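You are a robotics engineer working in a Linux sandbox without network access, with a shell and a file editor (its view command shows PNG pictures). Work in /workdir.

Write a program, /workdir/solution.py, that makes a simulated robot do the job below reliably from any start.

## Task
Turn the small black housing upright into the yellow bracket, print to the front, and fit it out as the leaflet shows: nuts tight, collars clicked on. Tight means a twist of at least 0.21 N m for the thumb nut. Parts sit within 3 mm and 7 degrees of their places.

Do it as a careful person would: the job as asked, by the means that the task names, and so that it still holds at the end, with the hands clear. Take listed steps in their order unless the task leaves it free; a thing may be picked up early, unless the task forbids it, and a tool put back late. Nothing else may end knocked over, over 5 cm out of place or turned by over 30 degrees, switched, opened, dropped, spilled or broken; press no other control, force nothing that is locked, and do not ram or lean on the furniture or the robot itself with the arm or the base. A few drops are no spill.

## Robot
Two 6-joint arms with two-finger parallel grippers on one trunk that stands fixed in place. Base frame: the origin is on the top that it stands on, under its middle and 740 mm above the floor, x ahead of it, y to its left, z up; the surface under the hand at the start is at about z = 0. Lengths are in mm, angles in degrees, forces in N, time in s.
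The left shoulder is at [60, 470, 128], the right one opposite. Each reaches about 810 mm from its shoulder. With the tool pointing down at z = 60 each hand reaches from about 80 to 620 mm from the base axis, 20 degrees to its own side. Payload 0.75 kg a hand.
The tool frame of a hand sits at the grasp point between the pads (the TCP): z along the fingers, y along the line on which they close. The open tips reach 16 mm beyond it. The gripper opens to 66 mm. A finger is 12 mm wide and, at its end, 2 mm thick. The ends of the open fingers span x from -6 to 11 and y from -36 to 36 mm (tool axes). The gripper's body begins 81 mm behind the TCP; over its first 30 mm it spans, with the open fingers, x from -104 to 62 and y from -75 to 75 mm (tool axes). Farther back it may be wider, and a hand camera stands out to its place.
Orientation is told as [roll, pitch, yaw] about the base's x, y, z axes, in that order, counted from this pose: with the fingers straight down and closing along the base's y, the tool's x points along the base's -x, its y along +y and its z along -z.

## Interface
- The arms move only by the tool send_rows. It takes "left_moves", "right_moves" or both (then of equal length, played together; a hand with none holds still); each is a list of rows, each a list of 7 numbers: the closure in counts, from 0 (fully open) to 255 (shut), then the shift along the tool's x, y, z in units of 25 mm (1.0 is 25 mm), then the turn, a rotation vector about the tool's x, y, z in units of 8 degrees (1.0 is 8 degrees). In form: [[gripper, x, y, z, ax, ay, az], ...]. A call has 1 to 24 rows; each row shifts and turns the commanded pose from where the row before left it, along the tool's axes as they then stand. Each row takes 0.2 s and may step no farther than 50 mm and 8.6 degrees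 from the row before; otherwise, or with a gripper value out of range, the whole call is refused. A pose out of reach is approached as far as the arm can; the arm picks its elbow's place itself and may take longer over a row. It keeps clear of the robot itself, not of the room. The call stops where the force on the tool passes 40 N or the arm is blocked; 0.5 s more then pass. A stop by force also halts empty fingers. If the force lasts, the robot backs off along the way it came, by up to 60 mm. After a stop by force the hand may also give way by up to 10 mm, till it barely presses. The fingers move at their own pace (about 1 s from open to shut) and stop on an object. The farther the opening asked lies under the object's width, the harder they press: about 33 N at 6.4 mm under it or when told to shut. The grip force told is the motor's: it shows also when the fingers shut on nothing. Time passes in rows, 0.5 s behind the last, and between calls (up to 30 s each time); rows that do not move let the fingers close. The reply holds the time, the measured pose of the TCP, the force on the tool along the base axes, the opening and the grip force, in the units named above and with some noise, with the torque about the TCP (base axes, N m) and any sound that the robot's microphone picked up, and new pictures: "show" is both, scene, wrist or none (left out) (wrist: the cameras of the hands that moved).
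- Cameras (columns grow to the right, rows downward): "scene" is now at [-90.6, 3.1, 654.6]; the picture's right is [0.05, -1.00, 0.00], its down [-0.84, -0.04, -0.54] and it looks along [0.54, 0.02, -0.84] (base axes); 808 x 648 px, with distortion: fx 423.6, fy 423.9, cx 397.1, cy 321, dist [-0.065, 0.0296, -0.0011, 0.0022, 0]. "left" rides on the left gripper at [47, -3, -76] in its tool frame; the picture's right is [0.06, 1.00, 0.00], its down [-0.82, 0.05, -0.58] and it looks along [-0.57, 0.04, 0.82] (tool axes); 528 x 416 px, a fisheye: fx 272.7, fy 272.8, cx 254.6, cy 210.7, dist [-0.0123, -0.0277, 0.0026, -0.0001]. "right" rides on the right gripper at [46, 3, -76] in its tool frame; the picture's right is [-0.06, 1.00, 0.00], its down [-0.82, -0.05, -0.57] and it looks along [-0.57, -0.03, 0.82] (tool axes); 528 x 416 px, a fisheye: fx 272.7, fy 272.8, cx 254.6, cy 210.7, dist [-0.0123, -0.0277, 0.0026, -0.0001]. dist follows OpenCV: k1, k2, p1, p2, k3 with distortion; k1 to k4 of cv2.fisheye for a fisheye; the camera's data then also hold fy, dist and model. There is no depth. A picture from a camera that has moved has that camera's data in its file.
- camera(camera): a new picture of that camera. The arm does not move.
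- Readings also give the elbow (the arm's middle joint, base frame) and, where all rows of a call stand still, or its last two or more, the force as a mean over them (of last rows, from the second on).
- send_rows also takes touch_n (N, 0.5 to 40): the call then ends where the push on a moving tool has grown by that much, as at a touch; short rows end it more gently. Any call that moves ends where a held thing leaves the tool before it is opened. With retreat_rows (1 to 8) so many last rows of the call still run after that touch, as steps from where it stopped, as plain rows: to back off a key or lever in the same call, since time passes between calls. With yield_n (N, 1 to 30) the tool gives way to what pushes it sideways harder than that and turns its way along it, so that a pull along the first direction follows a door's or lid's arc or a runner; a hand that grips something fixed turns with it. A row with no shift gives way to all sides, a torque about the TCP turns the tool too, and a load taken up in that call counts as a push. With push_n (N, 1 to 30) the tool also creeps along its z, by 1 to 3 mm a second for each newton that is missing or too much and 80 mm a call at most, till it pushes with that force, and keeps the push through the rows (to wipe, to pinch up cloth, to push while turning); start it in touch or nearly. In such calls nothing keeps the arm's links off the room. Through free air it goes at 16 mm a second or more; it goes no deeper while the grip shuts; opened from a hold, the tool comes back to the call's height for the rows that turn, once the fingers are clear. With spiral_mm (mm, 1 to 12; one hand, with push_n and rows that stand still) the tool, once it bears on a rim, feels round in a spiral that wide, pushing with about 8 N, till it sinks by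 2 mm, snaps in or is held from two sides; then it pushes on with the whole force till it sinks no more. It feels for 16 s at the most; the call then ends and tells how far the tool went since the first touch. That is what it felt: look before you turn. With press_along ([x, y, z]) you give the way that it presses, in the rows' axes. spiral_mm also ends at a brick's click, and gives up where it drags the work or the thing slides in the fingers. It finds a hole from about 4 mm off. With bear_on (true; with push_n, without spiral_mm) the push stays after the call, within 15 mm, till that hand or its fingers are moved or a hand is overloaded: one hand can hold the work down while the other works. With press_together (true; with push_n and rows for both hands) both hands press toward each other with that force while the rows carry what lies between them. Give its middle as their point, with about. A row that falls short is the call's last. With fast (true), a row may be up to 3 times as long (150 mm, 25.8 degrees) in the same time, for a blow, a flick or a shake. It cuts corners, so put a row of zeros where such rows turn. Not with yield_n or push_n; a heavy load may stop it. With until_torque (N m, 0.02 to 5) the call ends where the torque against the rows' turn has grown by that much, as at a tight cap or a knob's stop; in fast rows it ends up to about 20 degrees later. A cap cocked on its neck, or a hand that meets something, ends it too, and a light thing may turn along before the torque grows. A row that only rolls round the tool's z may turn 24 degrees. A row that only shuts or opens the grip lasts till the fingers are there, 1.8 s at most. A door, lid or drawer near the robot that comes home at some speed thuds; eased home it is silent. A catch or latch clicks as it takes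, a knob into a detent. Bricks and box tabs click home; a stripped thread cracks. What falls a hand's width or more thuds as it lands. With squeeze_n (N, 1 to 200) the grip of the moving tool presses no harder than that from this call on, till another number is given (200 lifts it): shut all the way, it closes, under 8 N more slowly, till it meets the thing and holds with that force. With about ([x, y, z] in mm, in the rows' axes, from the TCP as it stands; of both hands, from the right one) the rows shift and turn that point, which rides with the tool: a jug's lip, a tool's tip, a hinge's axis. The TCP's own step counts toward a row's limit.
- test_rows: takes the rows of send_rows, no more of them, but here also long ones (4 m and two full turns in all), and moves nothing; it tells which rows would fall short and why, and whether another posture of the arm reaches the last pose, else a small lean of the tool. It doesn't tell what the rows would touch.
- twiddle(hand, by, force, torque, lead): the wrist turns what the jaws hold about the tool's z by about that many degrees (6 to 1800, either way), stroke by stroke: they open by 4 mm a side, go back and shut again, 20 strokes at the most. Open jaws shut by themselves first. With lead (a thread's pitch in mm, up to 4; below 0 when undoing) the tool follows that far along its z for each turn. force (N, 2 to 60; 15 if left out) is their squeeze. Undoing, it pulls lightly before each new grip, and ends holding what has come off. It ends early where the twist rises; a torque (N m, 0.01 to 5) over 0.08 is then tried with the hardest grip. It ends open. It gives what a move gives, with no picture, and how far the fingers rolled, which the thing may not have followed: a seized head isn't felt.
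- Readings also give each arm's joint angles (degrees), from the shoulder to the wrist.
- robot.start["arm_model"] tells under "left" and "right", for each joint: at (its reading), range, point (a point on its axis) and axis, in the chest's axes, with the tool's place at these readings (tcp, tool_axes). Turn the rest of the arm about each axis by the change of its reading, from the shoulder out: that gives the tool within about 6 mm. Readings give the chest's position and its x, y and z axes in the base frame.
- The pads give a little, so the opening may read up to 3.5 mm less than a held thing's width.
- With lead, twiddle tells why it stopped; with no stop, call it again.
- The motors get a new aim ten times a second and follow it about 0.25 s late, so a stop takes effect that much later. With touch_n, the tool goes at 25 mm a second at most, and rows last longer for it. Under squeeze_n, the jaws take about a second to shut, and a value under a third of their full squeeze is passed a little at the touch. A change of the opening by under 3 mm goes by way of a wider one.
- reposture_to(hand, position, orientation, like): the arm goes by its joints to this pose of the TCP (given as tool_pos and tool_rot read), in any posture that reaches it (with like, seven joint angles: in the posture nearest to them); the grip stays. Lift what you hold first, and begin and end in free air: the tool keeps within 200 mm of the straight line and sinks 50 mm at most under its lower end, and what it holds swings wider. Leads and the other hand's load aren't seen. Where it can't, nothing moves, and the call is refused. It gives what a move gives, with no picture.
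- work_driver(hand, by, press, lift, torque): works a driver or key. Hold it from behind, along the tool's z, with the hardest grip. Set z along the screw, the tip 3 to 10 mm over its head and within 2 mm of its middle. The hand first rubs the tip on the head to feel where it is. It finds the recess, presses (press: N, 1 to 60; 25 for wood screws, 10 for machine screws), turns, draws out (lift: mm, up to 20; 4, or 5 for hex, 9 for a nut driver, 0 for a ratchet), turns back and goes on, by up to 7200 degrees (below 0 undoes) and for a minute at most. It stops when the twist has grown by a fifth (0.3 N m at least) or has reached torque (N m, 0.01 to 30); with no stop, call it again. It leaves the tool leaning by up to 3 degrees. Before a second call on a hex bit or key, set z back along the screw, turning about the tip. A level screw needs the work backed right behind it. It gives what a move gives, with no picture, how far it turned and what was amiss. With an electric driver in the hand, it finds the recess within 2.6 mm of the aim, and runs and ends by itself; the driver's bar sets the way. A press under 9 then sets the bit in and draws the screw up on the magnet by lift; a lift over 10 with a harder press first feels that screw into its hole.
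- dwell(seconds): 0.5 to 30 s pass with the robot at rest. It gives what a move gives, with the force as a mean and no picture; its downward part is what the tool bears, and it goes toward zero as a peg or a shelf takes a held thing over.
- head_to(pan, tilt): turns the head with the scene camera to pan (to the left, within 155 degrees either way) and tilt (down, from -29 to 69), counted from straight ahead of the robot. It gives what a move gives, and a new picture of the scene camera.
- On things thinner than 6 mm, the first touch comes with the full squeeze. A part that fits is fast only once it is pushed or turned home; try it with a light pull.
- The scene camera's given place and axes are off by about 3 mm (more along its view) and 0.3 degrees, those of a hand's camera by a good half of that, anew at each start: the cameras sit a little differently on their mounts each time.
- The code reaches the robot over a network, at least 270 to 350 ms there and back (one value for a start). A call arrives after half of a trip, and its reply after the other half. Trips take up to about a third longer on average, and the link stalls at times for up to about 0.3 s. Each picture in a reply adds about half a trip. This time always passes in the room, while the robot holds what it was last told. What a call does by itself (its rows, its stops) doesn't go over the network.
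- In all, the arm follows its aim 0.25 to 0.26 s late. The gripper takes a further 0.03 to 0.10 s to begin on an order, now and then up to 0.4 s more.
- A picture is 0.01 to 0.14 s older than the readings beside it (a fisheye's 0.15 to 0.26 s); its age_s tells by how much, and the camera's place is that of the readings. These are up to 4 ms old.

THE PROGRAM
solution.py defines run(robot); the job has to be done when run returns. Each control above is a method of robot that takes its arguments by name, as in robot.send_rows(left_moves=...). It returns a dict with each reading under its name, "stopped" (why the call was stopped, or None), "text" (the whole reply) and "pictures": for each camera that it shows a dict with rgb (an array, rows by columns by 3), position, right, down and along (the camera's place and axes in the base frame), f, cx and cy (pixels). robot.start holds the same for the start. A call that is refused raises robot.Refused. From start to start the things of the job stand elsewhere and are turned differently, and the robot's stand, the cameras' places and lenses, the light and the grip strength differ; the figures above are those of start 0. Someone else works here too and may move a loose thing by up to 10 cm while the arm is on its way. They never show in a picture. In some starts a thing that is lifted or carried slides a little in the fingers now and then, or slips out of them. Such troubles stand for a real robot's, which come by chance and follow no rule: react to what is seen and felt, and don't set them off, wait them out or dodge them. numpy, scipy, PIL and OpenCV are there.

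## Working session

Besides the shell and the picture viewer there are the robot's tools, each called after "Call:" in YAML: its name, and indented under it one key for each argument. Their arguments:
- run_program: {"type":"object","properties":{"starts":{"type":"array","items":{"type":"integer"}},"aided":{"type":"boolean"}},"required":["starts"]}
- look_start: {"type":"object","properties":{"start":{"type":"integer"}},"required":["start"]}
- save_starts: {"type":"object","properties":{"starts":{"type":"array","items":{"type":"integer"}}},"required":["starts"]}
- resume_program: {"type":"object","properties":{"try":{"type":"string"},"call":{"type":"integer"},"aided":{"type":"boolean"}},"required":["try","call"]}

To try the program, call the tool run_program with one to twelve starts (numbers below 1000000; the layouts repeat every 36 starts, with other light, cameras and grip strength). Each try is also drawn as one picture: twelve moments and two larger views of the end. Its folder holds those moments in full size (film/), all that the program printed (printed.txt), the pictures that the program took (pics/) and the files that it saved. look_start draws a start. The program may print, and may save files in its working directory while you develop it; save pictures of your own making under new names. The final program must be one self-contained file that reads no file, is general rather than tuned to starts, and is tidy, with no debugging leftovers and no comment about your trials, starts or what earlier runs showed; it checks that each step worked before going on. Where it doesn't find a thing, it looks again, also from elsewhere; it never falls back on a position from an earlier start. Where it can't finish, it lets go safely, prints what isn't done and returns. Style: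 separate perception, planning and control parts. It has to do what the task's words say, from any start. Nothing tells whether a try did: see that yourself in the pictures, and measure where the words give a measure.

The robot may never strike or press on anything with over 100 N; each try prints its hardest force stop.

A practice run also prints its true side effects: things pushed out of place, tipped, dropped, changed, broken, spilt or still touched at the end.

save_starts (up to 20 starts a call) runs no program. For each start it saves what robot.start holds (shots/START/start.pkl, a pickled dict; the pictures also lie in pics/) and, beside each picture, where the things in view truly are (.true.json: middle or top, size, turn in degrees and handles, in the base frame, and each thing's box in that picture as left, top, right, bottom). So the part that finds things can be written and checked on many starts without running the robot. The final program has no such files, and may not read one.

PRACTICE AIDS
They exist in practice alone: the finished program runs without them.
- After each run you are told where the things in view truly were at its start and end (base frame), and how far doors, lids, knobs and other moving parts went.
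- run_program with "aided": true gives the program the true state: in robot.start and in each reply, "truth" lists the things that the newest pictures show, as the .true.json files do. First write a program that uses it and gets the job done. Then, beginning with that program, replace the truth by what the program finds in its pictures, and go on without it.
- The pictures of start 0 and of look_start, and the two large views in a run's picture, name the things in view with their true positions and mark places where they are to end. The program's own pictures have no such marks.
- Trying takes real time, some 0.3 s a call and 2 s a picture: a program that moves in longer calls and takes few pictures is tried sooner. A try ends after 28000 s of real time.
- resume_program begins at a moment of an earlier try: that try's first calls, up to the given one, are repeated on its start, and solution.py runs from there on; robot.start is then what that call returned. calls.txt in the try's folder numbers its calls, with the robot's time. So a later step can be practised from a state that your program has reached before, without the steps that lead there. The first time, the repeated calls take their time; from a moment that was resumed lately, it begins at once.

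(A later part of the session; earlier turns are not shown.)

View /workdir/dev/v.jpg

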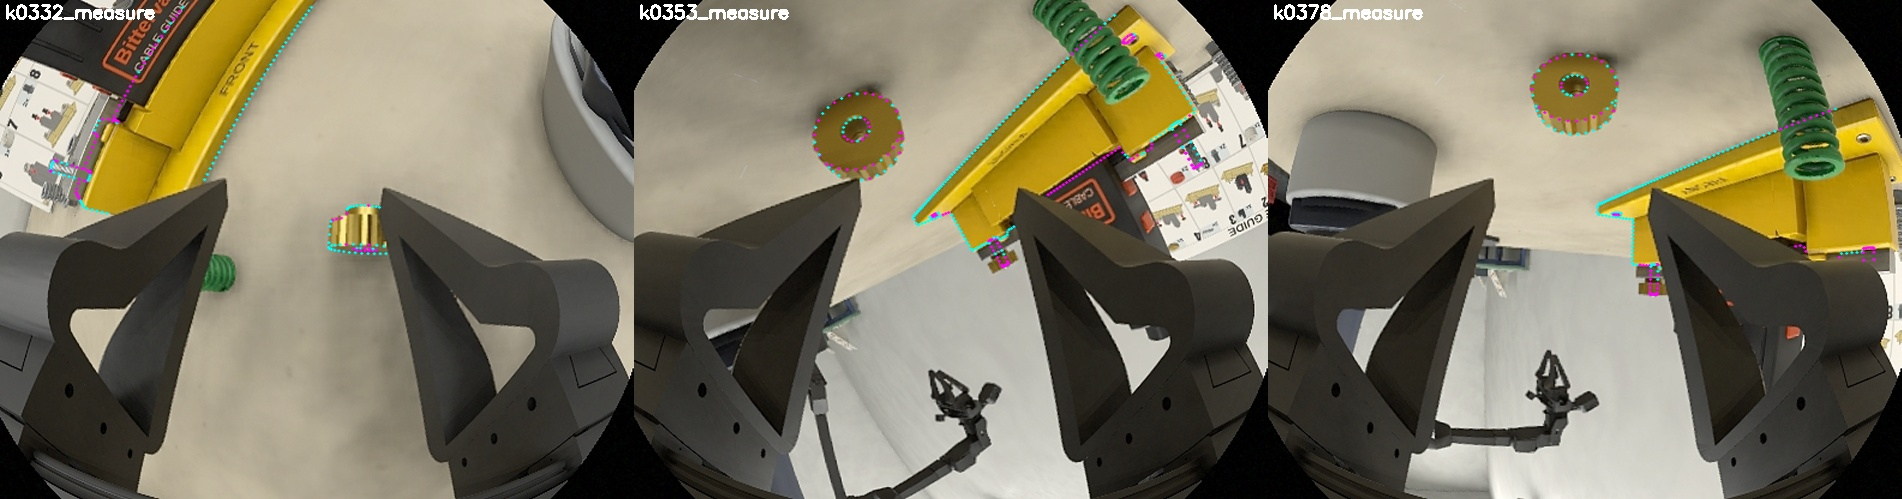

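```bash
cd /workdir/dev; wc -l src/*.py; cat b.sh; cat src/00_head.py src/15_things.py
```

```text
    84 src/00_head.py
   119 src/10_shapes.py
   170 src/15_things.py
   238 src/20_vision.py
    54 src/25_locate.py
   227 src/27_survey.py
    59 src/30_calib.py
   200 src/40_plan.py
   189 src/45_choose.py
   215 src/47_bench.py
   334 src/50_arm.py
   414 src/60_job.py
  2303 total
#!/bin/bash
cd /workdir/dev; cat src/*.py exp/h.py "$@" > /workdir/solution.py; python3 -m py_compile /workdir/solution.py
"""Assemble the cable guide: housing, toe clamps, thumb nuts, spring, slider, spouts and collars.

Lengths are in mm, angles in degrees, poses are 4 x 4 matrices in the base frame.
The file has four parts: geometry, perception, planning and control.
"""
import copy
import itertools
from contextlib import contextmanager, suppress
from dataclasses import dataclass, field
from functools import partial

import cv2
import numpy as np
from scipy.spatial import ConvexHull
from scipy.spatial.distance import cdist
from scipy.spatial.transform import Rotation

# ======================================================================================
# Geometry: poses and the shapes of the things
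# ======================================================================================

UP = np.array([0.0, 0.0, 1.0])


def unit(v):
    v = np.asarray(v, float)
    return v / (np.linalg.norm(v, axis=-1, keepdims=True) + 1e-12)


def turn(vector):
    """Rotation matrix of a rotation vector."""
    return cv2.Rodrigues(np.radians(np.asarray(vector, float)))[0]


def turn_vector(matrix):
    return Rotation.from_matrix(matrix).as_rotvec(degrees=True)


def pose(position=(0, 0, 0), rotation=np.eye(3)):
    out = np.eye(4)
    out[:3, :3], out[:3, 3] = rotation, position
    return out


def inverse(frame):
    return pose(-frame[:3, :3].T @ frame[:3, 3], frame[:3, :3].T)


def carry(frame, points):
    """Points given in a frame, in the frame's parent."""
    return np.asarray(points, float) @ frame[:3, :3].T + frame[:3, 3]


def shifted(frame, by):
    return pose(frame[:3, 3] + by, frame[:3, :3])


def nudge(step, pivot):
    """Rigid motion of a shift step[:3] and a turn step[3:] about a pivot."""
    rotation = turn(step[3:])
    return pose(pivot + step[:3] - rotation @ pivot, rotation)


def difference(goal, start):
    """Shift and turn, along the base axes, that lead from one pose to another."""
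    return np.r_[goal[:3, 3] - start[:3, 3], turn_vector(goal[:3, :3] @ start[:3, :3].T)]


def displaced(frame, step):
    return pose(frame[:3, 3] + step[:3], turn(step[3:]) @ frame[:3, :3])


def heading(vector):
    return float(np.degrees(np.arctan2(vector[1], vector[0])))


def angle_between(a, b):
    return float(np.degrees(np.arccos(np.clip(unit(a) @ unit(b), -1, 1))))


def wrapped(angle):
    return (angle + 180) % 360 - 180


# The bracket's frame: origin under its middle, FRONT toward -x. The housing's frame: origin in the
# middle of its underside, print toward -x, tall tower toward +y.
POCKET_FLOOR = 12.0
WALL_TOP = 52.0
PEDESTAL_TOP = 60.6
STUD_Y, STUD_TOP = 105.1, 89.6
TALL_MOUTH = np.array([0.0, 30.0, 174.0])
SHORT_MOUTH = np.array([0.0, -30.0, 118.8])
CLAMP_HOLE = 18.0
FINGER_TIP = 16.0
TIP = np.array([3.0, 0.0, FINGER_TIP])  # the middle between the finger tips, in the tool frame
FULL_OPENING = 66.0
CAMERA = np.array([47.0, 0.0, -76.0])  # roughly, in the tool frame
SIGHT = np.array([-0.38, 0.0, 0.92])   # a line of sight from there that passes well clear of the fingers


def bracket_shape():
    solids = [prism(rectangle(-50, 50, -135, 135), 2.5, 12.2, 'yellow')]
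    for s in (-1, 1):
        solids += [prism(rectangle(-15.6, 15.6, s * 66, s * 122.1), 12.2, PEDESTAL_TOP, 'yellow'),
                   prism(rectangle(-24.4, 24.4, s * 52, s * 64.6), 12.2, WALL_TOP, 'yellow'),
                   prism(rectangle(s * 20.4, s * 24.4, -52, 52), 12.2, WALL_TOP - 0.1, 'yellow'),
                   cylinder(3.65, PEDESTAL_TOP, STUD_TOP, 'steel', 'steel', y=s * STUD_Y)]
        for t in (-1, 1):
            solids += [spot(4.5, 12.2, 'steel', s * 120, t * 36.4),
                       prism(rectangle(t * 12, t * 15.7, s * 67.4, s * 78.2), PEDESTAL_TOP, 65, 'yellow')]
    return Shape(solids, 4)


def housing_shape():
    wide, thick = 49.5, 18.7
    belly = arc(wide - 5.5, 5.5, 5.5, 270, 360, 4) + rectangle(-wide, wide, 0, 84.3)[2:] + arc(35 - wide, 35, 35, 180, 270, 9)
    solids = [slab(belly, -thick, thick, 'black'),
              slab(rectangle(-63.5, 63.5, 39.8, 47.3), -8.5, 8.5, 'black'),
              slab(rectangle(-40.1, 38.9, 46, 78.8), -thick - 0.02, 0.1 - thick, 'orange', 'orange')]
    for _, y, z in (TALL_MOUTH, SHORT_MOUTH):
        solids += [prism(rounded(-18.4, 18.4, y - 19.7, y + 19.7, 2.5), 84.3, z - 14.7, 'black'),
                   cylinder(15.25, z - 14.7, z, 'black', y=y), spot(12.25, z, 'hole', y)]
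    for s, z in ((1, 63), (1, 91), (1, 142), (-1, 63), (-1, 91)):
        solids.append(slab(rectangle(s * (wide - 1), s * (wide + 1.8), z - 6, z + 6), -7.3, 7.3, 'orange', 'orange'))
    return Shape(solids, 3)


def foot_plates(shoulders):
    return Shape([prism(arc(x, y, 109.7, 22.5, 382.5, 8), 0, 10.4, 'black') for x, y, _ in shoulders], 6)


def robot_shape(shoulders):
    """The post of the scene camera and the feet of the arms."""
    solids = [cylinder(50, 0, 45, 'grey'), cylinder(42, 45, 85, 'grey'),
              Solid([(x, y, 85) for x, y in arc(-4, 0, 25, count=12)], [(x, y, 600) for x, y in arc(-131, 0, 25, count=12)], 'grey')]
    for x, y, _ in shoulders:
        solids += [cylinder(72, 10, 80, 'black', y=y, x=x), cylinder(58, 80, 160, 'black', y=y, x=x),
                   prism(rectangle(x - 240, x - 50, y - 52, y + 52), 0, 80, 'black')]
    return Shape(solids + foot_plates(shoulders).solids, 50)


def wall_shape(x):
    return Shape([prism(rectangle(x, x + 300, -900, 900), 0, 600, 'grey')], 300)


def finger_shape(opening):
    """Both fingers in the tool frame."""
    solids = []
    for s in (-1, 1):
        def at(x, y, z):
            return x, s * (opening / 2 + y), z
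        solids += [Solid([at(8.3, 0.5, FINGER_TIP), at(-1.7, 0.5, FINGER_TIP), at(-1.7, 2.2, FINGER_TIP), at(8.3, 2.2, FINGER_TIP)],
                         [at(20.3, 5, -45), at(-25, 7.3, -45), at(-25, 29.5, -45), at(20.3, 29.5, -45)], 'finger'),
                   prism(rectangle(-25, 25, s * (opening / 2 + 7.5), s * (opening / 2 + 45)), -75, -45, 'finger')]
    return Shape(solids, 3)


def ring_shape(radius, height, bore, colour, inside):
    return Shape([cylinder(radius, 0, height, colour), spot(bore, height, inside)], 3)


STANDING, LYING, HEAD_DOWN = (0, 0, 0), (0, 90, 0), (0, 180, 0)


@dataclass(frozen=True, eq=False)
class Kind:
    """A sort of thing. Its frame has the origin in the middle of its underside."""
    name: str
    colour: str
    shape: Shape
    height: float
    radius: float              # of a circle round it, seen from above
    width: float = 0.0         # between the fingers
    grip: tuple = (0, 0, 0)    # the point that the finger tips go to
    round: bool = True
    rests: tuple = (STANDING,)  # the ways it may rest on the table, as turns from the way it is fitted
    depth_doubt: float = 1.2   # how well its size in a hand's picture tells its distance
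    lying_grip: tuple = None   # the point by which it is moved as it lies, if not its middle
    swing: float = 0.0         # how far down it may swing from the fingers by its own weight
    plain: tuple = None        # the radii between which its top is plain, unlike its underside
    face: Shape = None         # the part of it that shows its colour, if not all of it does

    @property
    def middle(self):
        return self.height / 2 * UP

    def resting(self, rest, place=(0, 0)):
        """Its pose on the table, with its middle over a place."""
        rotation = turn(rest)
        lowest = 0.0 if rest == STANDING else min((solid.corners @ rotation[2]).min() for solid in self.shape.solids)
        return pose([*(place[:2] - (rotation @ self.middle)[:2]), -lowest], rotation)

    def slant(self, rotation, rest):
        """By how much an attitude differs from a way to rest."""
        up, resting_up = rotation[2], turn(rest)[2]
        return abs(angle_between(up, UP) - angle_between(resting_up, UP)) if self.round else angle_between(up, resting_up)

    def unsteadiness(self, rotation):
        """How bad an attitude is to be left in: it rather stands, as long as it will not topple."""
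        topples_at = 0.6 * heading([self.height, 2 * self.radius])
        return min(self.slant(rotation, rest) + topples_at * (rest != STANDING) for rest in self.rests)


# The leaflet stands like a tent. Its frame: origin under the middle of its lower front edge, print toward -x.
LEAFLET = Kind('leaflet', 'paper', Shape([Solid([(x, y, 0) for x, y in rectangle(0, 193, -210, 210)],
                                                [(x, y, 265) for x, y in rectangle(132, 138, -210, 210)], 'white')], 10), 0, 230, round=False)
BRACKET = Kind('bracket', 'yellow', bracket_shape(), STUD_TOP, 144, round=False)
HOUSING = Kind('housing', 'black', housing_shape(), 174, 64, 41.5, (0, 30, 128), round=False,
               rests=(STANDING, LYING, (0, -90, 0), (-96.9, 0, 0), (103.8, 0, 0)), lying_grip=(0, -30, 98), swing=130)
CLAMP = Kind('toe clamp', 'grey', Shape([prism(rectangle(-34, 34, -11, 11), 0, 12, 'steel', 'shade'),
                                         spot(5.4, 12, 'hole', x=CLAMP_HOLE)], 2), 12, 36, 22, (16, 0, 4), round=False,
             face=Shape([prism(rectangle(-34, 34, -11, 11), 9, 12, 'steel')], 10))
NUT = Kind('thumb nut', 'yellow', Shape([cylinder(8, 0, 6, 'brass'), cylinder(14.6, 6, 16, 'brass'),
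                                         cylinder(4.6, -0.01, 16.01, 'thread')], 3, rough=0.4),
           16, 15, 30, (0, 0, 4), rests=(STANDING, LYING, HEAD_DOWN), depth_doubt=3.0, plain=(6.5, 11))
SPRING = Kind('spring', 'green', ring_shape(10.2, 45, 6.5, 'green', 'green side'), 45, 11, 21, (0, 0, 32), rests=(STANDING, LYING))
SLIDER = Kind('slider', 'grey', ring_shape(11, 14, 6, 'white', 'white side'), 14, 11, 22, (0, 0, 7.5), rests=(STANDING, LYING))
SPOUT = Kind('hose spout', 'grey', Shape([cylinder(11, 0, 14, 'grey'), cylinder(15.5, 14, 17, 'grey'), cylinder(10.2, 17, 50, 'grey'),
                                          spot(7, 50, 'hole')], 3, rough=0.2), 50, 16, 20, (0, 0, 30), rests=(STANDING, (0, 99.1, 0)))
COLLAR = Kind('collar', 'orange', Shape([Tube(20, 16, 0, 17, 'orange'), Tube(20, 11.55, 17, 20.5, 'orange')], 3), 20.5, 20, 40, (0, 0, 8),
              rests=(STANDING, LYING, HEAD_DOWN), plain=(13.5, 18))
PARTS = (HOUSING, CLAMP, NUT, SPRING, SLIDER, SPOUT, COLLAR)


@dataclass(eq=False)
class Thing:
    kind: Kind
    pose: np.ndarray

    @property
    def body(self):
        return self.kind.shape, self.pose

    @property
    def middle(self):
        return carry(self.pose, self.kind.middle)

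    @property
    def top(self):
        return max(carry(self.pose, solid.corners)[:, 2].max() for solid in self.kind.shape.solids)

    @property
    def spins_freely(self):
        """Whether it looks the same however it is turned on the table."""
        return self.kind.round and abs(self.pose[2, 2]) > 0.9

    def resembles(self, other):
        """Whether another is of the same kind and at about the same place."""
        return self.kind is other.kind and np.linalg.norm(self.middle - other.middle) < 15

    def turned(self, angle):
        return Thing(self.kind, nudge(np.r_[0, 0, 0, angle * UP], self.middle) @ self.pose)
```

```bash
cd /workdir/dev; cat src/45_choose.py src/47_bench.py
```

```text
def pointing(target, yaw, pitch, point=TIP):
    """The tool pose that brings a point of the tool frame to a target."""
    rotation = tool_rotation(yaw, pitch)
    return pose(np.asarray(target) - rotation @ point, rotation)


def leaning(tool, pivot, toward, angle):
    return nudge(np.r_[0, 0, 0, angle * np.cross(UP, toward)], pivot) @ tool


# Pitches of a grasp in the thing's frame, each with the effort that it costs.
ANY_PITCH = {0: 0, -12: 0.5, 12: 1, 22: 3, -22: 3.5, 32: 6, -32: 8, 42: 12, -42: 14, -50: 20}
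FITTING_PITCH = {0: 0, 12: 0.5, -12: 1.5, 22: 3, 32: 10, -22: 9, -32: 24}  # the flatter the camera looks, the worse it aims
TURNING_PITCH = {-48: 0, 48: 2, -40: 2, 40: 4, -55: 4, 55: 4}
LYING_PITCH = {90: 0, -90: 0, 78: 2, -78: 2}
HEAD_DOWN_PITCH = {180 - pitch: effort for pitch, effort in TURNING_PITCH.items()}


def grasps(kind, frame, pitches):
    """The ways to grip a thing in a pose with the fingers level: their effort, their yaw and the tool's pose in its frame."""
    yaws = range(0, 360, 15) if Thing(kind, frame).spins_freely else (90, 270) if abs(frame[2, 1]) > 0.7 else (0, 180)
    beyond = min(7, (kind.height - kind.grip[2]) / 2)  # how far the tips reach past the point that the pads press on
    point = kind.grip + beyond * UP
    if pitches is LYING_PITCH:
        point, beyond = kind.lying_grip or kind.middle, 4
    elif kind.round and pitches in (TURNING_PITCH, HEAD_DOWN_PITCH):
        point, beyond = UP * (max(kind.grip[2], 9) if pitches is TURNING_PITCH else kind.height - 9), 4
    along = {0: 0, -20: 4, -38: 6} if kind is CLAMP and pitches is ANY_PITCH else {0: 0}
    for (pitch, effort), (shift, more), yaw in itertools.product(pitches.items(), along.items(), yaws):
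        yield effort + more, yaw, pointing(np.add(point, [shift, 0, 0]), yaw, pitch, TIP - beyond * UP)


def too_flat(tool):
    return angle_between(tool[:3, 2], -UP) > 57


def pick_up_lift(kind, tool):
    """How far a hand has to rise for what it has gripped to hang free."""
    return max(30.0, kind.swing + 10 - carry(tool, TIP)[2])


@dataclass
class Transfer:
    side: str
    grasp: np.ndarray  # the tool's pose in the thing's frame
    goal: np.ndarray   # the thing's pose at the end
    effort: float


def total_effort(plan):
    return sum(transfer.effort + 8 for transfer in plan)


class Chooser:
    """Picks the arm and the grasp that take a thing from one pose to another, shunning tool poses that have failed."""

    def __init__(self, linkages, bodies, kind, failed=()):
        self.kind, self.failed = kind, failed
        self.around = {(side, extra): Surroundings(linkage, bodies, min(FULL_OPENING, kind.width + extra))
                       for side, linkage in linkages.items() for extra in (8, 18)}
        self.known = {}

    def effort(self, side, tool, lift=None):
        """How awkward it is to come down to a tool pose, to pick up or, by `lift`, to put down; infinite if it cannot be done."""
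        key = (side, lift, *np.round(tool[:3].ravel(), 1))
            rise = lift or max(45, pick_up_lift(self.kind, tool))
            self.known[key] = self._effort(self.around[side, 8 if lift else 18], tool, rise)
            if not lift and self.known[key] > 25:
                self.known[key] = min(self.known[key], 15 + self._effort(self.around[side, 8], tool, rise))
            for step in (difference(tool, failed) for hand, failed in self.failed if hand == side):
                self.known[key] += 30 * np.exp(-np.sum((step / [25, 25, 100, 20, 20, 35]) ** 2))

    @staticmethod
    def _effort(around, tool, lift):
        tools = [shifted(tool, height * UP) for height in np.linspace(0, lift, 2 + int(lift / 80))]
        postures = [around.linkage.posture(each) for each in tools]
        slack = min(posture.slack for posture in postures)
        if slack < 4 or too_flat(tool):
            return np.inf
        clear = min(around.clearance(each, posture, 14, table=False) for each, posture in zip(tools, postures))
        if clear < 0:
            return np.inf
        *_, roll, bend, twist = np.abs(postures[0].joints)
        reach = np.hypot(*(tool[:3, 3] - around.linkage.shoulder)[:2])
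        return (30 / (clear + 1) + 0.4 * max(0, 25 - slack) + 0.12 * max(0, reach - 610)
                + 0.03 * roll + 0.02 * twist + 0.4 * max(0, 35 - bend))

    def best(self, start, goal, pitches, lift):
        """The easiest transfer, or None."""
        spins = range(0, 360, 15) if Thing(self.kind, goal).spins_freely else (0,)
        best = Transfer('', pose(), goal, np.inf)
        for side, (base, yaw, grasp) in itertools.product(('left', 'right'), grasps(self.kind, start, pitches)):
            if base < best.effort and (effort := base + self.effort(side, start @ grasp)) < best.effort:
                for end in (goal @ pose(rotation=turn((spin - yaw * self.kind.round) * UP)) for spin in spins):
                    if (total := effort + self.effort(side, end @ grasp, lift)) < best.effort:
                        best = Transfer(side, grasp, end, total)
        return best if best.side else None

    def easiest(self, frame, pitches, lift=None):
        """The least effort of getting at a thing in a pose, and the arm for it."""
        return min((base + self.effort(side, frame @ grasp, lift), side)
                   for side in ('left', 'right') for base, _, grasp in grasps(self.kind, frame, pitches))

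    def spots(self, ends, sides):
        """Free places on the table, the handiest first for a way between two ends and for the arms that serve them."""
        grid = np.array([(x, y, 12.0) for x in range(30, 500, 20) for y in range(-400, 401, 20)])
        around = self.around[sides[0], 8]
        room, headroom = around.room(grid) - self.kind.radius, around.room(grid + 108 * UP)
        cost = 0.3 * np.maximum(0, 50 - room) + 0.15 * np.maximum(0, 120 - headroom)
        cost += 0.01 * sum(np.linalg.norm(grid - end[:3, 3], axis=1) for end in ends)
        for side, easy in zip(sides, (540, 480)):
            reach = np.linalg.norm(grid[:, :2] - self.around[side, 8].linkage.shoulder[:2], axis=1)
            cost += 0.1 * np.maximum(0, reach - easy) + 0.1 * np.maximum(0, 270 - reach)
        cost[room < 18] = np.inf
        for _ in range(12):
            if np.isfinite(cost.min()):
                best = grid[np.argmin(cost)]
                cost[np.linalg.norm(grid - best, axis=1) < 45] = np.inf
                yield best

    def stops(self, spot, rest):
        """The poses in which the thing can rest on a spot."""
        thing = Thing(self.kind, self.kind.resting(rest, spot))
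        return [thing.pose] if thing.spins_freely else [thing.turned(yaw).pose for yaw in range(0, 360, 30)]

    def plan(self, start, goal, pitches, lift):
        """The first transfers toward the goal: one if that does, else two with a stop on the table. Empty if there are none.

        A thing that lies is stood up at the stop; one that stands on its head is laid on its side first.
        """
        upright, head_down = start[2, 2] > 0.9, start[2, 2] < -0.9
        direct = self.best(start, goal, pitches, lift) if upright else None
        if direct and direct.effort < 28:
            return [direct]
        plans = [[direct]] if direct else []
        first_pitches = ANY_PITCH if upright else HEAD_DOWN_PITCH if head_down else TURNING_PITCH
        efforts, sides = zip(self.easiest(start, first_pitches), self.easiest(goal, pitches, lift))
        for spot in self.spots((start, goal), sides) if np.isfinite(efforts).all() else ():
            for stop in self.stops(spot, LYING if head_down else STANDING):
                second = self.best(stop, pose(spot * [1, 1, 0]), TURNING_PITCH, 30) if head_down else self.best(stop, goal, pitches, lift)
                if first := second and self.best(start, stop, first_pitches, 30):
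                    plans.append([first, second])
            if len(plans) > 2:
                break
        return min(plans, key=total_effort, default=[])

    def plan_shifting(self, start, goal, pitches, lift):
        """The transfers for a thing that cannot be stood up where it lies: the first moves it as it lies."""
        thing, (effort, side) = Thing(self.kind, start), self.easiest(start, LYING_PITCH)
        for spot in self.spots((start, goal), (side, side)) if np.isfinite(effort) else ():
            for yaw in (0, 45, -45, 90, -90, 180):
                stop = shifted(thing.turned(yaw).pose, (spot - thing.middle) * [1, 1, 0])
                if self.around[side, 8].room(carry(stop, self.kind.shape.points)).min() > 15:
                    if (first := self.best(start, stop, LYING_PITCH, 30)) and (rest := self.plan(stop, goal, pitches, lift)):
                        return [first, *rest]
        return []

    def ways_down(self, side, tool, in_hand):
        """Poses on the table in which a hand can leave what it holds; aslant, if that has turned far in the fingers."""
        attitudes = sorted((tool_rotation(0, pitch) @ in_hand[:3, :3] for pitch in range(-54, 55, 2)), key=self.kind.unsteadiness)
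        for attitude, spot in itertools.product(attitudes, itertools.islice(self.spots([tool], (side, side)), 5)):
            thing = Thing(self.kind, self.kind.resting(tuple(turn_vector(attitude)), spot))
            effort, yaw = min((self.effort(side, thing.turned(yaw).pose @ inverse(in_hand), 30), yaw) for yaw in range(0, 360, 20))
            if effort < 30:
                yield thing.turned(yaw).pose


def plan_strokes(surroundings, grip, outward):
    """The tool pose from which the last joint can turn a nut farthest, and by how much.

    The hand leans `outward` where the housing leaves too little room.
    """
    options = []
    for lean in (0, 3, 5, 7):
        tools = [leaning(pointing(grip, yaw, 0, FINGER_TIP * UP), grip, outward, lean) for yaw in range(360, 0, -6)]
        postures = [surroundings.linkage.posture(tool) for tool in tools]
        free = [posture.slack > 3 and surroundings.clearance(tool, posture, 5) > 2 for tool, posture in zip(tools, postures)]
        for first in np.flatnonzero(free):
            count = 0
            while count < 28 and free[(first + count + 1) % 60]:
                count += 1
            middle = postures[first].joints[5] + 3 * count
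            if count > 3:
                options.append((6 * count - 5 * lean - 0.01 * abs(middle), first, tools[first], 6.0 * count))
    return max(options, key=lambda option: option[:2])[2:] if options else (None, 0.0)


@dataclass(eq=False)
class Step:
    """One part to be fitted."""
    name: str
    kind: Kind
    place: np.ndarray     # the pose in which the hand leaves it, in the frame of its base
    entry: float          # how far above that it first meets what it goes into or onto
    within: float         # how near it has to get before the hand may let go
    base: str = ''        # the step whose part it goes into or onto, if not the bracket
    snug: bool = False    # whether it has so little play that it has to be tipped in
    point: tuple = (0, 0, 0)  # the point of the part that has to be lined up best
    pitches: dict = field(default_factory=lambda: FITTING_PITCH)
    aside: tuple = (0, 0, 0)  # how far the part keeps to the side, in its own frame, until it is nearly down
    sinks: float = 0.0        # how far it goes on down after the hand has left it


def assembly_steps():
    """The leaflet's steps in their order."""
    sides = (('right', -1), ('left', 1))
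    towers = (('short', SHORT_MOUTH), ('tall', TALL_MOUTH))
    steps = [Step('housing', HOUSING, pose(POCKET_FLOOR * UP), WALL_TOP - POCKET_FLOOR, 4, pitches={-10: 0, 0: 1, -20: 2, 10: 3, -30: 5})]
    steps += [Step(f'{name} toe clamp', CLAMP, pose([0, s * (STUD_Y - CLAMP_HOLE + 0.5), PEDESTAL_TOP], turn(90 * s * UP)),
                   STUD_TOP - PEDESTAL_TOP, 2, point=(CLAMP_HOLE, 0, 0), aside=(6, 0, 0)) for name, s in sides]
    steps += [Step(f'{name} thumb nut', NUT, pose([0, s * STUD_Y, STUD_TOP - 9.5]), 9.5, 3) for name, s in sides]
    steps += [Step('spring', SPRING, pose(TALL_MOUTH - 32 * UP), 32, 12, 'housing', snug=True, sinks=41.5),
              Step('slider', SLIDER, pose(TALL_MOUTH - 7.5 * UP), 7.5, 3.5, 'housing', snug=True, sinks=21.5)]
    steps += [Step(f'{name} spout', SPOUT, pose(mouth - 14 * UP), 14, 4, 'housing', snug=True) for name, mouth in towers]
    steps += [Step(f'{name} collar', COLLAR, pose(2 * UP), 48, 8, f'{name} spout', point=(0, 0, 17)) for name, _ in towers]
    return steps


class Bench:
    """What is known of the things on the table, and what is still to be done with them."""

    def __init__(self, linkages):
        self.linkages = linkages
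        self.fixtures = [(robot_shape([linkage.shoulder for linkage in linkages.values()]), pose())]
        self.steps = assembly_steps()
        self.bracket = self.leaflet = None
        self.loose = []
        self.fitted = {}
        self.presumed = None  # a part that has left the hand near its place, but has not been seen there yet
        self.failed = []      # arms and tool poses that have led to trouble
        self.disproved = []   # parts that the scene camera showed, but a hand's camera did not
        self.lost = {}        # for a kind, where the last part that went missing was
        self.fallen = set()   # kinds of which a part may have fallen, and so may rest in any way

    @property
    def placed(self):
        return [thing for thing in (*self.fitted.values(), self.presumed) if thing]

    @property
    def to_do(self):
        return [step for step in self.steps if step.name not in self.fitted]

    def parts(self, kind):
        return [thing for thing in self.loose if thing.kind is kind]

    def lacks(self, kind):
        return len(self.parts(kind)) < sum(step.kind is kind for step in self.to_do)

    def clutter(self, *without):
        return [thing.body for thing in self.loose + self.placed if thing not in without]

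    def bodies(self, *without):
        return self.fixtures + [thing.body for thing in (self.bracket, self.leaflet) if thing] + self.clutter(*without)

    def goal(self, step):
        return self.fitted.get(step.base, self.bracket).pose @ step.place

    def take_in(self, picture):
        """Finds the things in a scene picture; those that it cannot show stay where they were. Returns its top view."""
        view = TopView(picture, self.fixtures + [thing.body for thing in self.placed], self.disproved)
        if not self.bracket:
            self.bracket = find_bracket(view)
        if self.bracket:
            view.cover(self.bracket.body)
        self.leaflet, = view.find([LEAFLET], [self.leaflet] if self.leaflet else []) or [self.leaflet]
        if self.leaflet:
            view.cover(self.leaflet.body)
        for colour in ('black', 'orange', 'yellow', 'green', 'grey'):
            known = [thing for thing in self.loose if thing.kind.colour == colour]
            hidden = [thing for thing in known if view.visible_share(thing) < 0.8]
            for thing in hidden:
                view.cover(thing.body)
            found = view.find([step.kind for step in self.to_do if step.kind.colour == colour], [thing for thing in known if thing not in hidden])
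            self.loose = [thing for thing in self.loose if thing not in known]
            self.loose += [thing for thing in found if Surroundings(None, self.bodies(), 0).room([thing.middle])[0] > 2]
            for thing in hidden:
                self.loose += [thing] * self.lacks(thing.kind)
            self.lost.update((thing.kind, thing.middle) for thing in known if not any(map(thing.resembles, self.loose)))
        return view

    def find_wall(self, picture):
        """Takes it that a wall stands right behind the table."""
        self.fixtures[1:] = [(wall_shape(TopView(picture, self.fixtures[:1]).far_edge()), pose())]

    def search_in(self, picture, own):
        """Takes in the missing parts that a hand's picture shows beyond doubt. Returns the top view of what it shows well."""
        view = TopView(picture, self.bodies() + own)
        inner = cv2.erode(view.free, np.ones((21, 21)))
        for kind in filter(self.lacks, PARTS):
            for thing in view.find([kind] * 3):
                others = self.bodies() + own
                seen = by_edges(picture, silhouettes(picture, thing, others, kind.rests * (kind in self.fallen)), others, 5, 0.35)
                self.loose += [seen] if seen and self.lacks(kind) else []
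        view.free = inner
        return view

    def note_fall(self, kind, place):
        self.fallen.add(kind)
        self.lost[kind] = place

    def put_back(self, thing):
        """Notes a part that a hand has left on the table. One that was left aslant has to be found anew."""
        if min(thing.kind.slant(thing.pose[:3, :3], rest) for rest in thing.kind.rests) > 3:
            self.note_fall(thing.kind, thing.middle)
        else:
            self.loose.append(thing)

    def disprove(self, thing):
        self.loose.remove(thing)
        self.disproved.append(thing)
        self.lost[thing.kind] = thing.middle

    def chooser(self, thing, more=()):
        return Chooser(self.linkages, self.bodies(thing) + list(more), thing.kind, self.failed)

    def transfers(self, thing, step):
        chooser, job = self.chooser(thing), (thing.pose, self.goal(step), step.pitches, step.entry + 24)
        return chooser.plan(*job) or chooser.plan_shifting(*job)

    def plan(self, step):
        """The loose part that is easiest to bring to a step's place, and the transfers for it."""
        for _ in range(5):
            options = [(thing, self.transfers(thing, step)) for thing in self.parts(step.kind)]
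            thing, plan = min((option for option in options if option[1]), default=(None, []), key=lambda option: total_effort(option[1]))
            if not plan or self.can_carry(thing, plan[0], step.entry + 24 if len(plan) == 1 else 26):
                break
            self.failed.append((plan[0].side, thing.pose @ plan[0].grasp))
        return thing, plan

    def can_carry(self, thing, transfer, lift):
        """Whether there is a route for a transfer."""
        around = Surroundings(self.linkages[transfer.side], self.bodies(thing), thing.kind.width, (thing.kind.shape, inverse(transfer.grasp)))
        start, end = thing.pose @ transfer.grasp, transfer.goal @ transfer.grasp
        return bool(plan_route(around, shifted(start, pick_up_lift(thing.kind, start) * UP), shifted(end, lift * UP)))

    def plan_clearing(self):
        """A part that the upright housing would put out of reach, and a transfer that takes it elsewhere first."""
        housing = [(HOUSING.shape, self.goal(self.steps[0]))]
        for thing in self.loose:
            chooser = self.chooser(thing, housing)
            if thing.kind is not HOUSING and thing.pose[2, 2] > 0.9 and chooser.easiest(thing.pose, ANY_PITCH)[0] > 40:
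                side = self.chooser(thing).easiest(thing.pose, ANY_PITCH)[1]
                for spot in chooser.spots([thing.pose], (side, side)):
                    for stop in chooser.stops(spot, STANDING):
                        if chooser.easiest(stop, ANY_PITCH)[0] < 12 and (transfer := self.chooser(thing).best(thing.pose, stop, ANY_PITCH, 30)):
                            return thing, transfer
        return None, None

    def opening_for(self, side, thing, tool):
        """How wide the fingers can be to come down around a thing."""
        for opening in thing.kind.width + np.array([20, 14, 8]):
            if Surroundings(self.linkages[side], self.bodies(), opening).clearance(tool, enough=4, table=False) > 2.5:
                break
        return opening

    def plan_turning(self, nut, grip):
        """The arm that is to turn a nut, the nearer one if it can, with the tool pose at which a stroke begins and its length."""
        outward = unit((grip - self.bracket.middle) * [1, 1, 0])
        for side in sorted(self.linkages, key=lambda side: -self.linkages[side].shoulder @ outward):
            start, stroke = plan_strokes(Surroundings(self.linkages[side], self.bodies(nut), NUT.width + 10), grip, outward)
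            if stroke:
                return side, start, stroke
        return None, None, 0.0

    def views_of(self, target):
        """Arms and tool poses from which a hand's camera sees a point, the steepest first."""
        bodies = self.bodies()
        around = {side: Surroundings(linkage, bodies, FULL_OPENING) for side, linkage in self.linkages.items()}
        for pitch, yaw, side in itertools.product((15, -10, 35, -30), (0, 45, -45, 90, -90, 135, -135, 180), around):
            view = pointing(target, yaw, pitch, CAMERA + 200 * SIGHT)
            eye = carry(view, CAMERA)
            if (around[side].linkage.posture(view).slack > 8 and around[side].clearance(view) > 20
                    and around[side].room(np.linspace(eye, target, 16)[:-3]).min() > 5):
                yield side, view

    def hiding_places(self, view):
        """Points of the table that a top view does not show."""
        grid = np.array([(x, y, 10.0) for x in range(-120, 640, 20) for y in range(-540, 541, 20)])
        return grid[~view.shows(grid) & (Surroundings(None, self.bodies(), 0).room(grid) > 12)]

    def likeliest(self, places, kind):
        """Where to look first for a missing part: amid many hiding places, and near where it was lost."""
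        crowd = (cdist(places, places) < 70).sum(1)
        return places[np.argmax(np.minimum(crowd, 20) - 0.05 * np.linalg.norm(places - self.lost.get(kind, self.bracket.middle), axis=1))]


def parking_pose(linkage):
    """Out of the scene camera's and the other arm's way."""
    return pose(linkage.shoulder + [240, 0, 130], DOWN)


def calibration_views(surroundings, bracket):
    """Tool poses from which the hand's camera sees the bracket in different ways."""
    shoulder = surroundings.linkage.shoulder
    side, ahead = np.sign(shoulder[1]), heading(bracket.middle - shoulder)
    for yaw, pitch, back, along in ((0, -20, 170, 30), (55, -15, 120, 60), (-40, -35, 110, 0), (0, 0, 100, 80),
                                    (-60, 0, 110, 90), (30, -30, 150, 30), (-20, -25, 130, 70), (20, -10, 140, 90)):
        view = pointing(carry(bracket.pose, [0, along * side, 50]), ahead + yaw * side, pitch, TIP + [0, 0, back])
        if surroundings.linkage.posture(view).slack > 5 and surroundings.clearance(view) > 30:
            yield view
```

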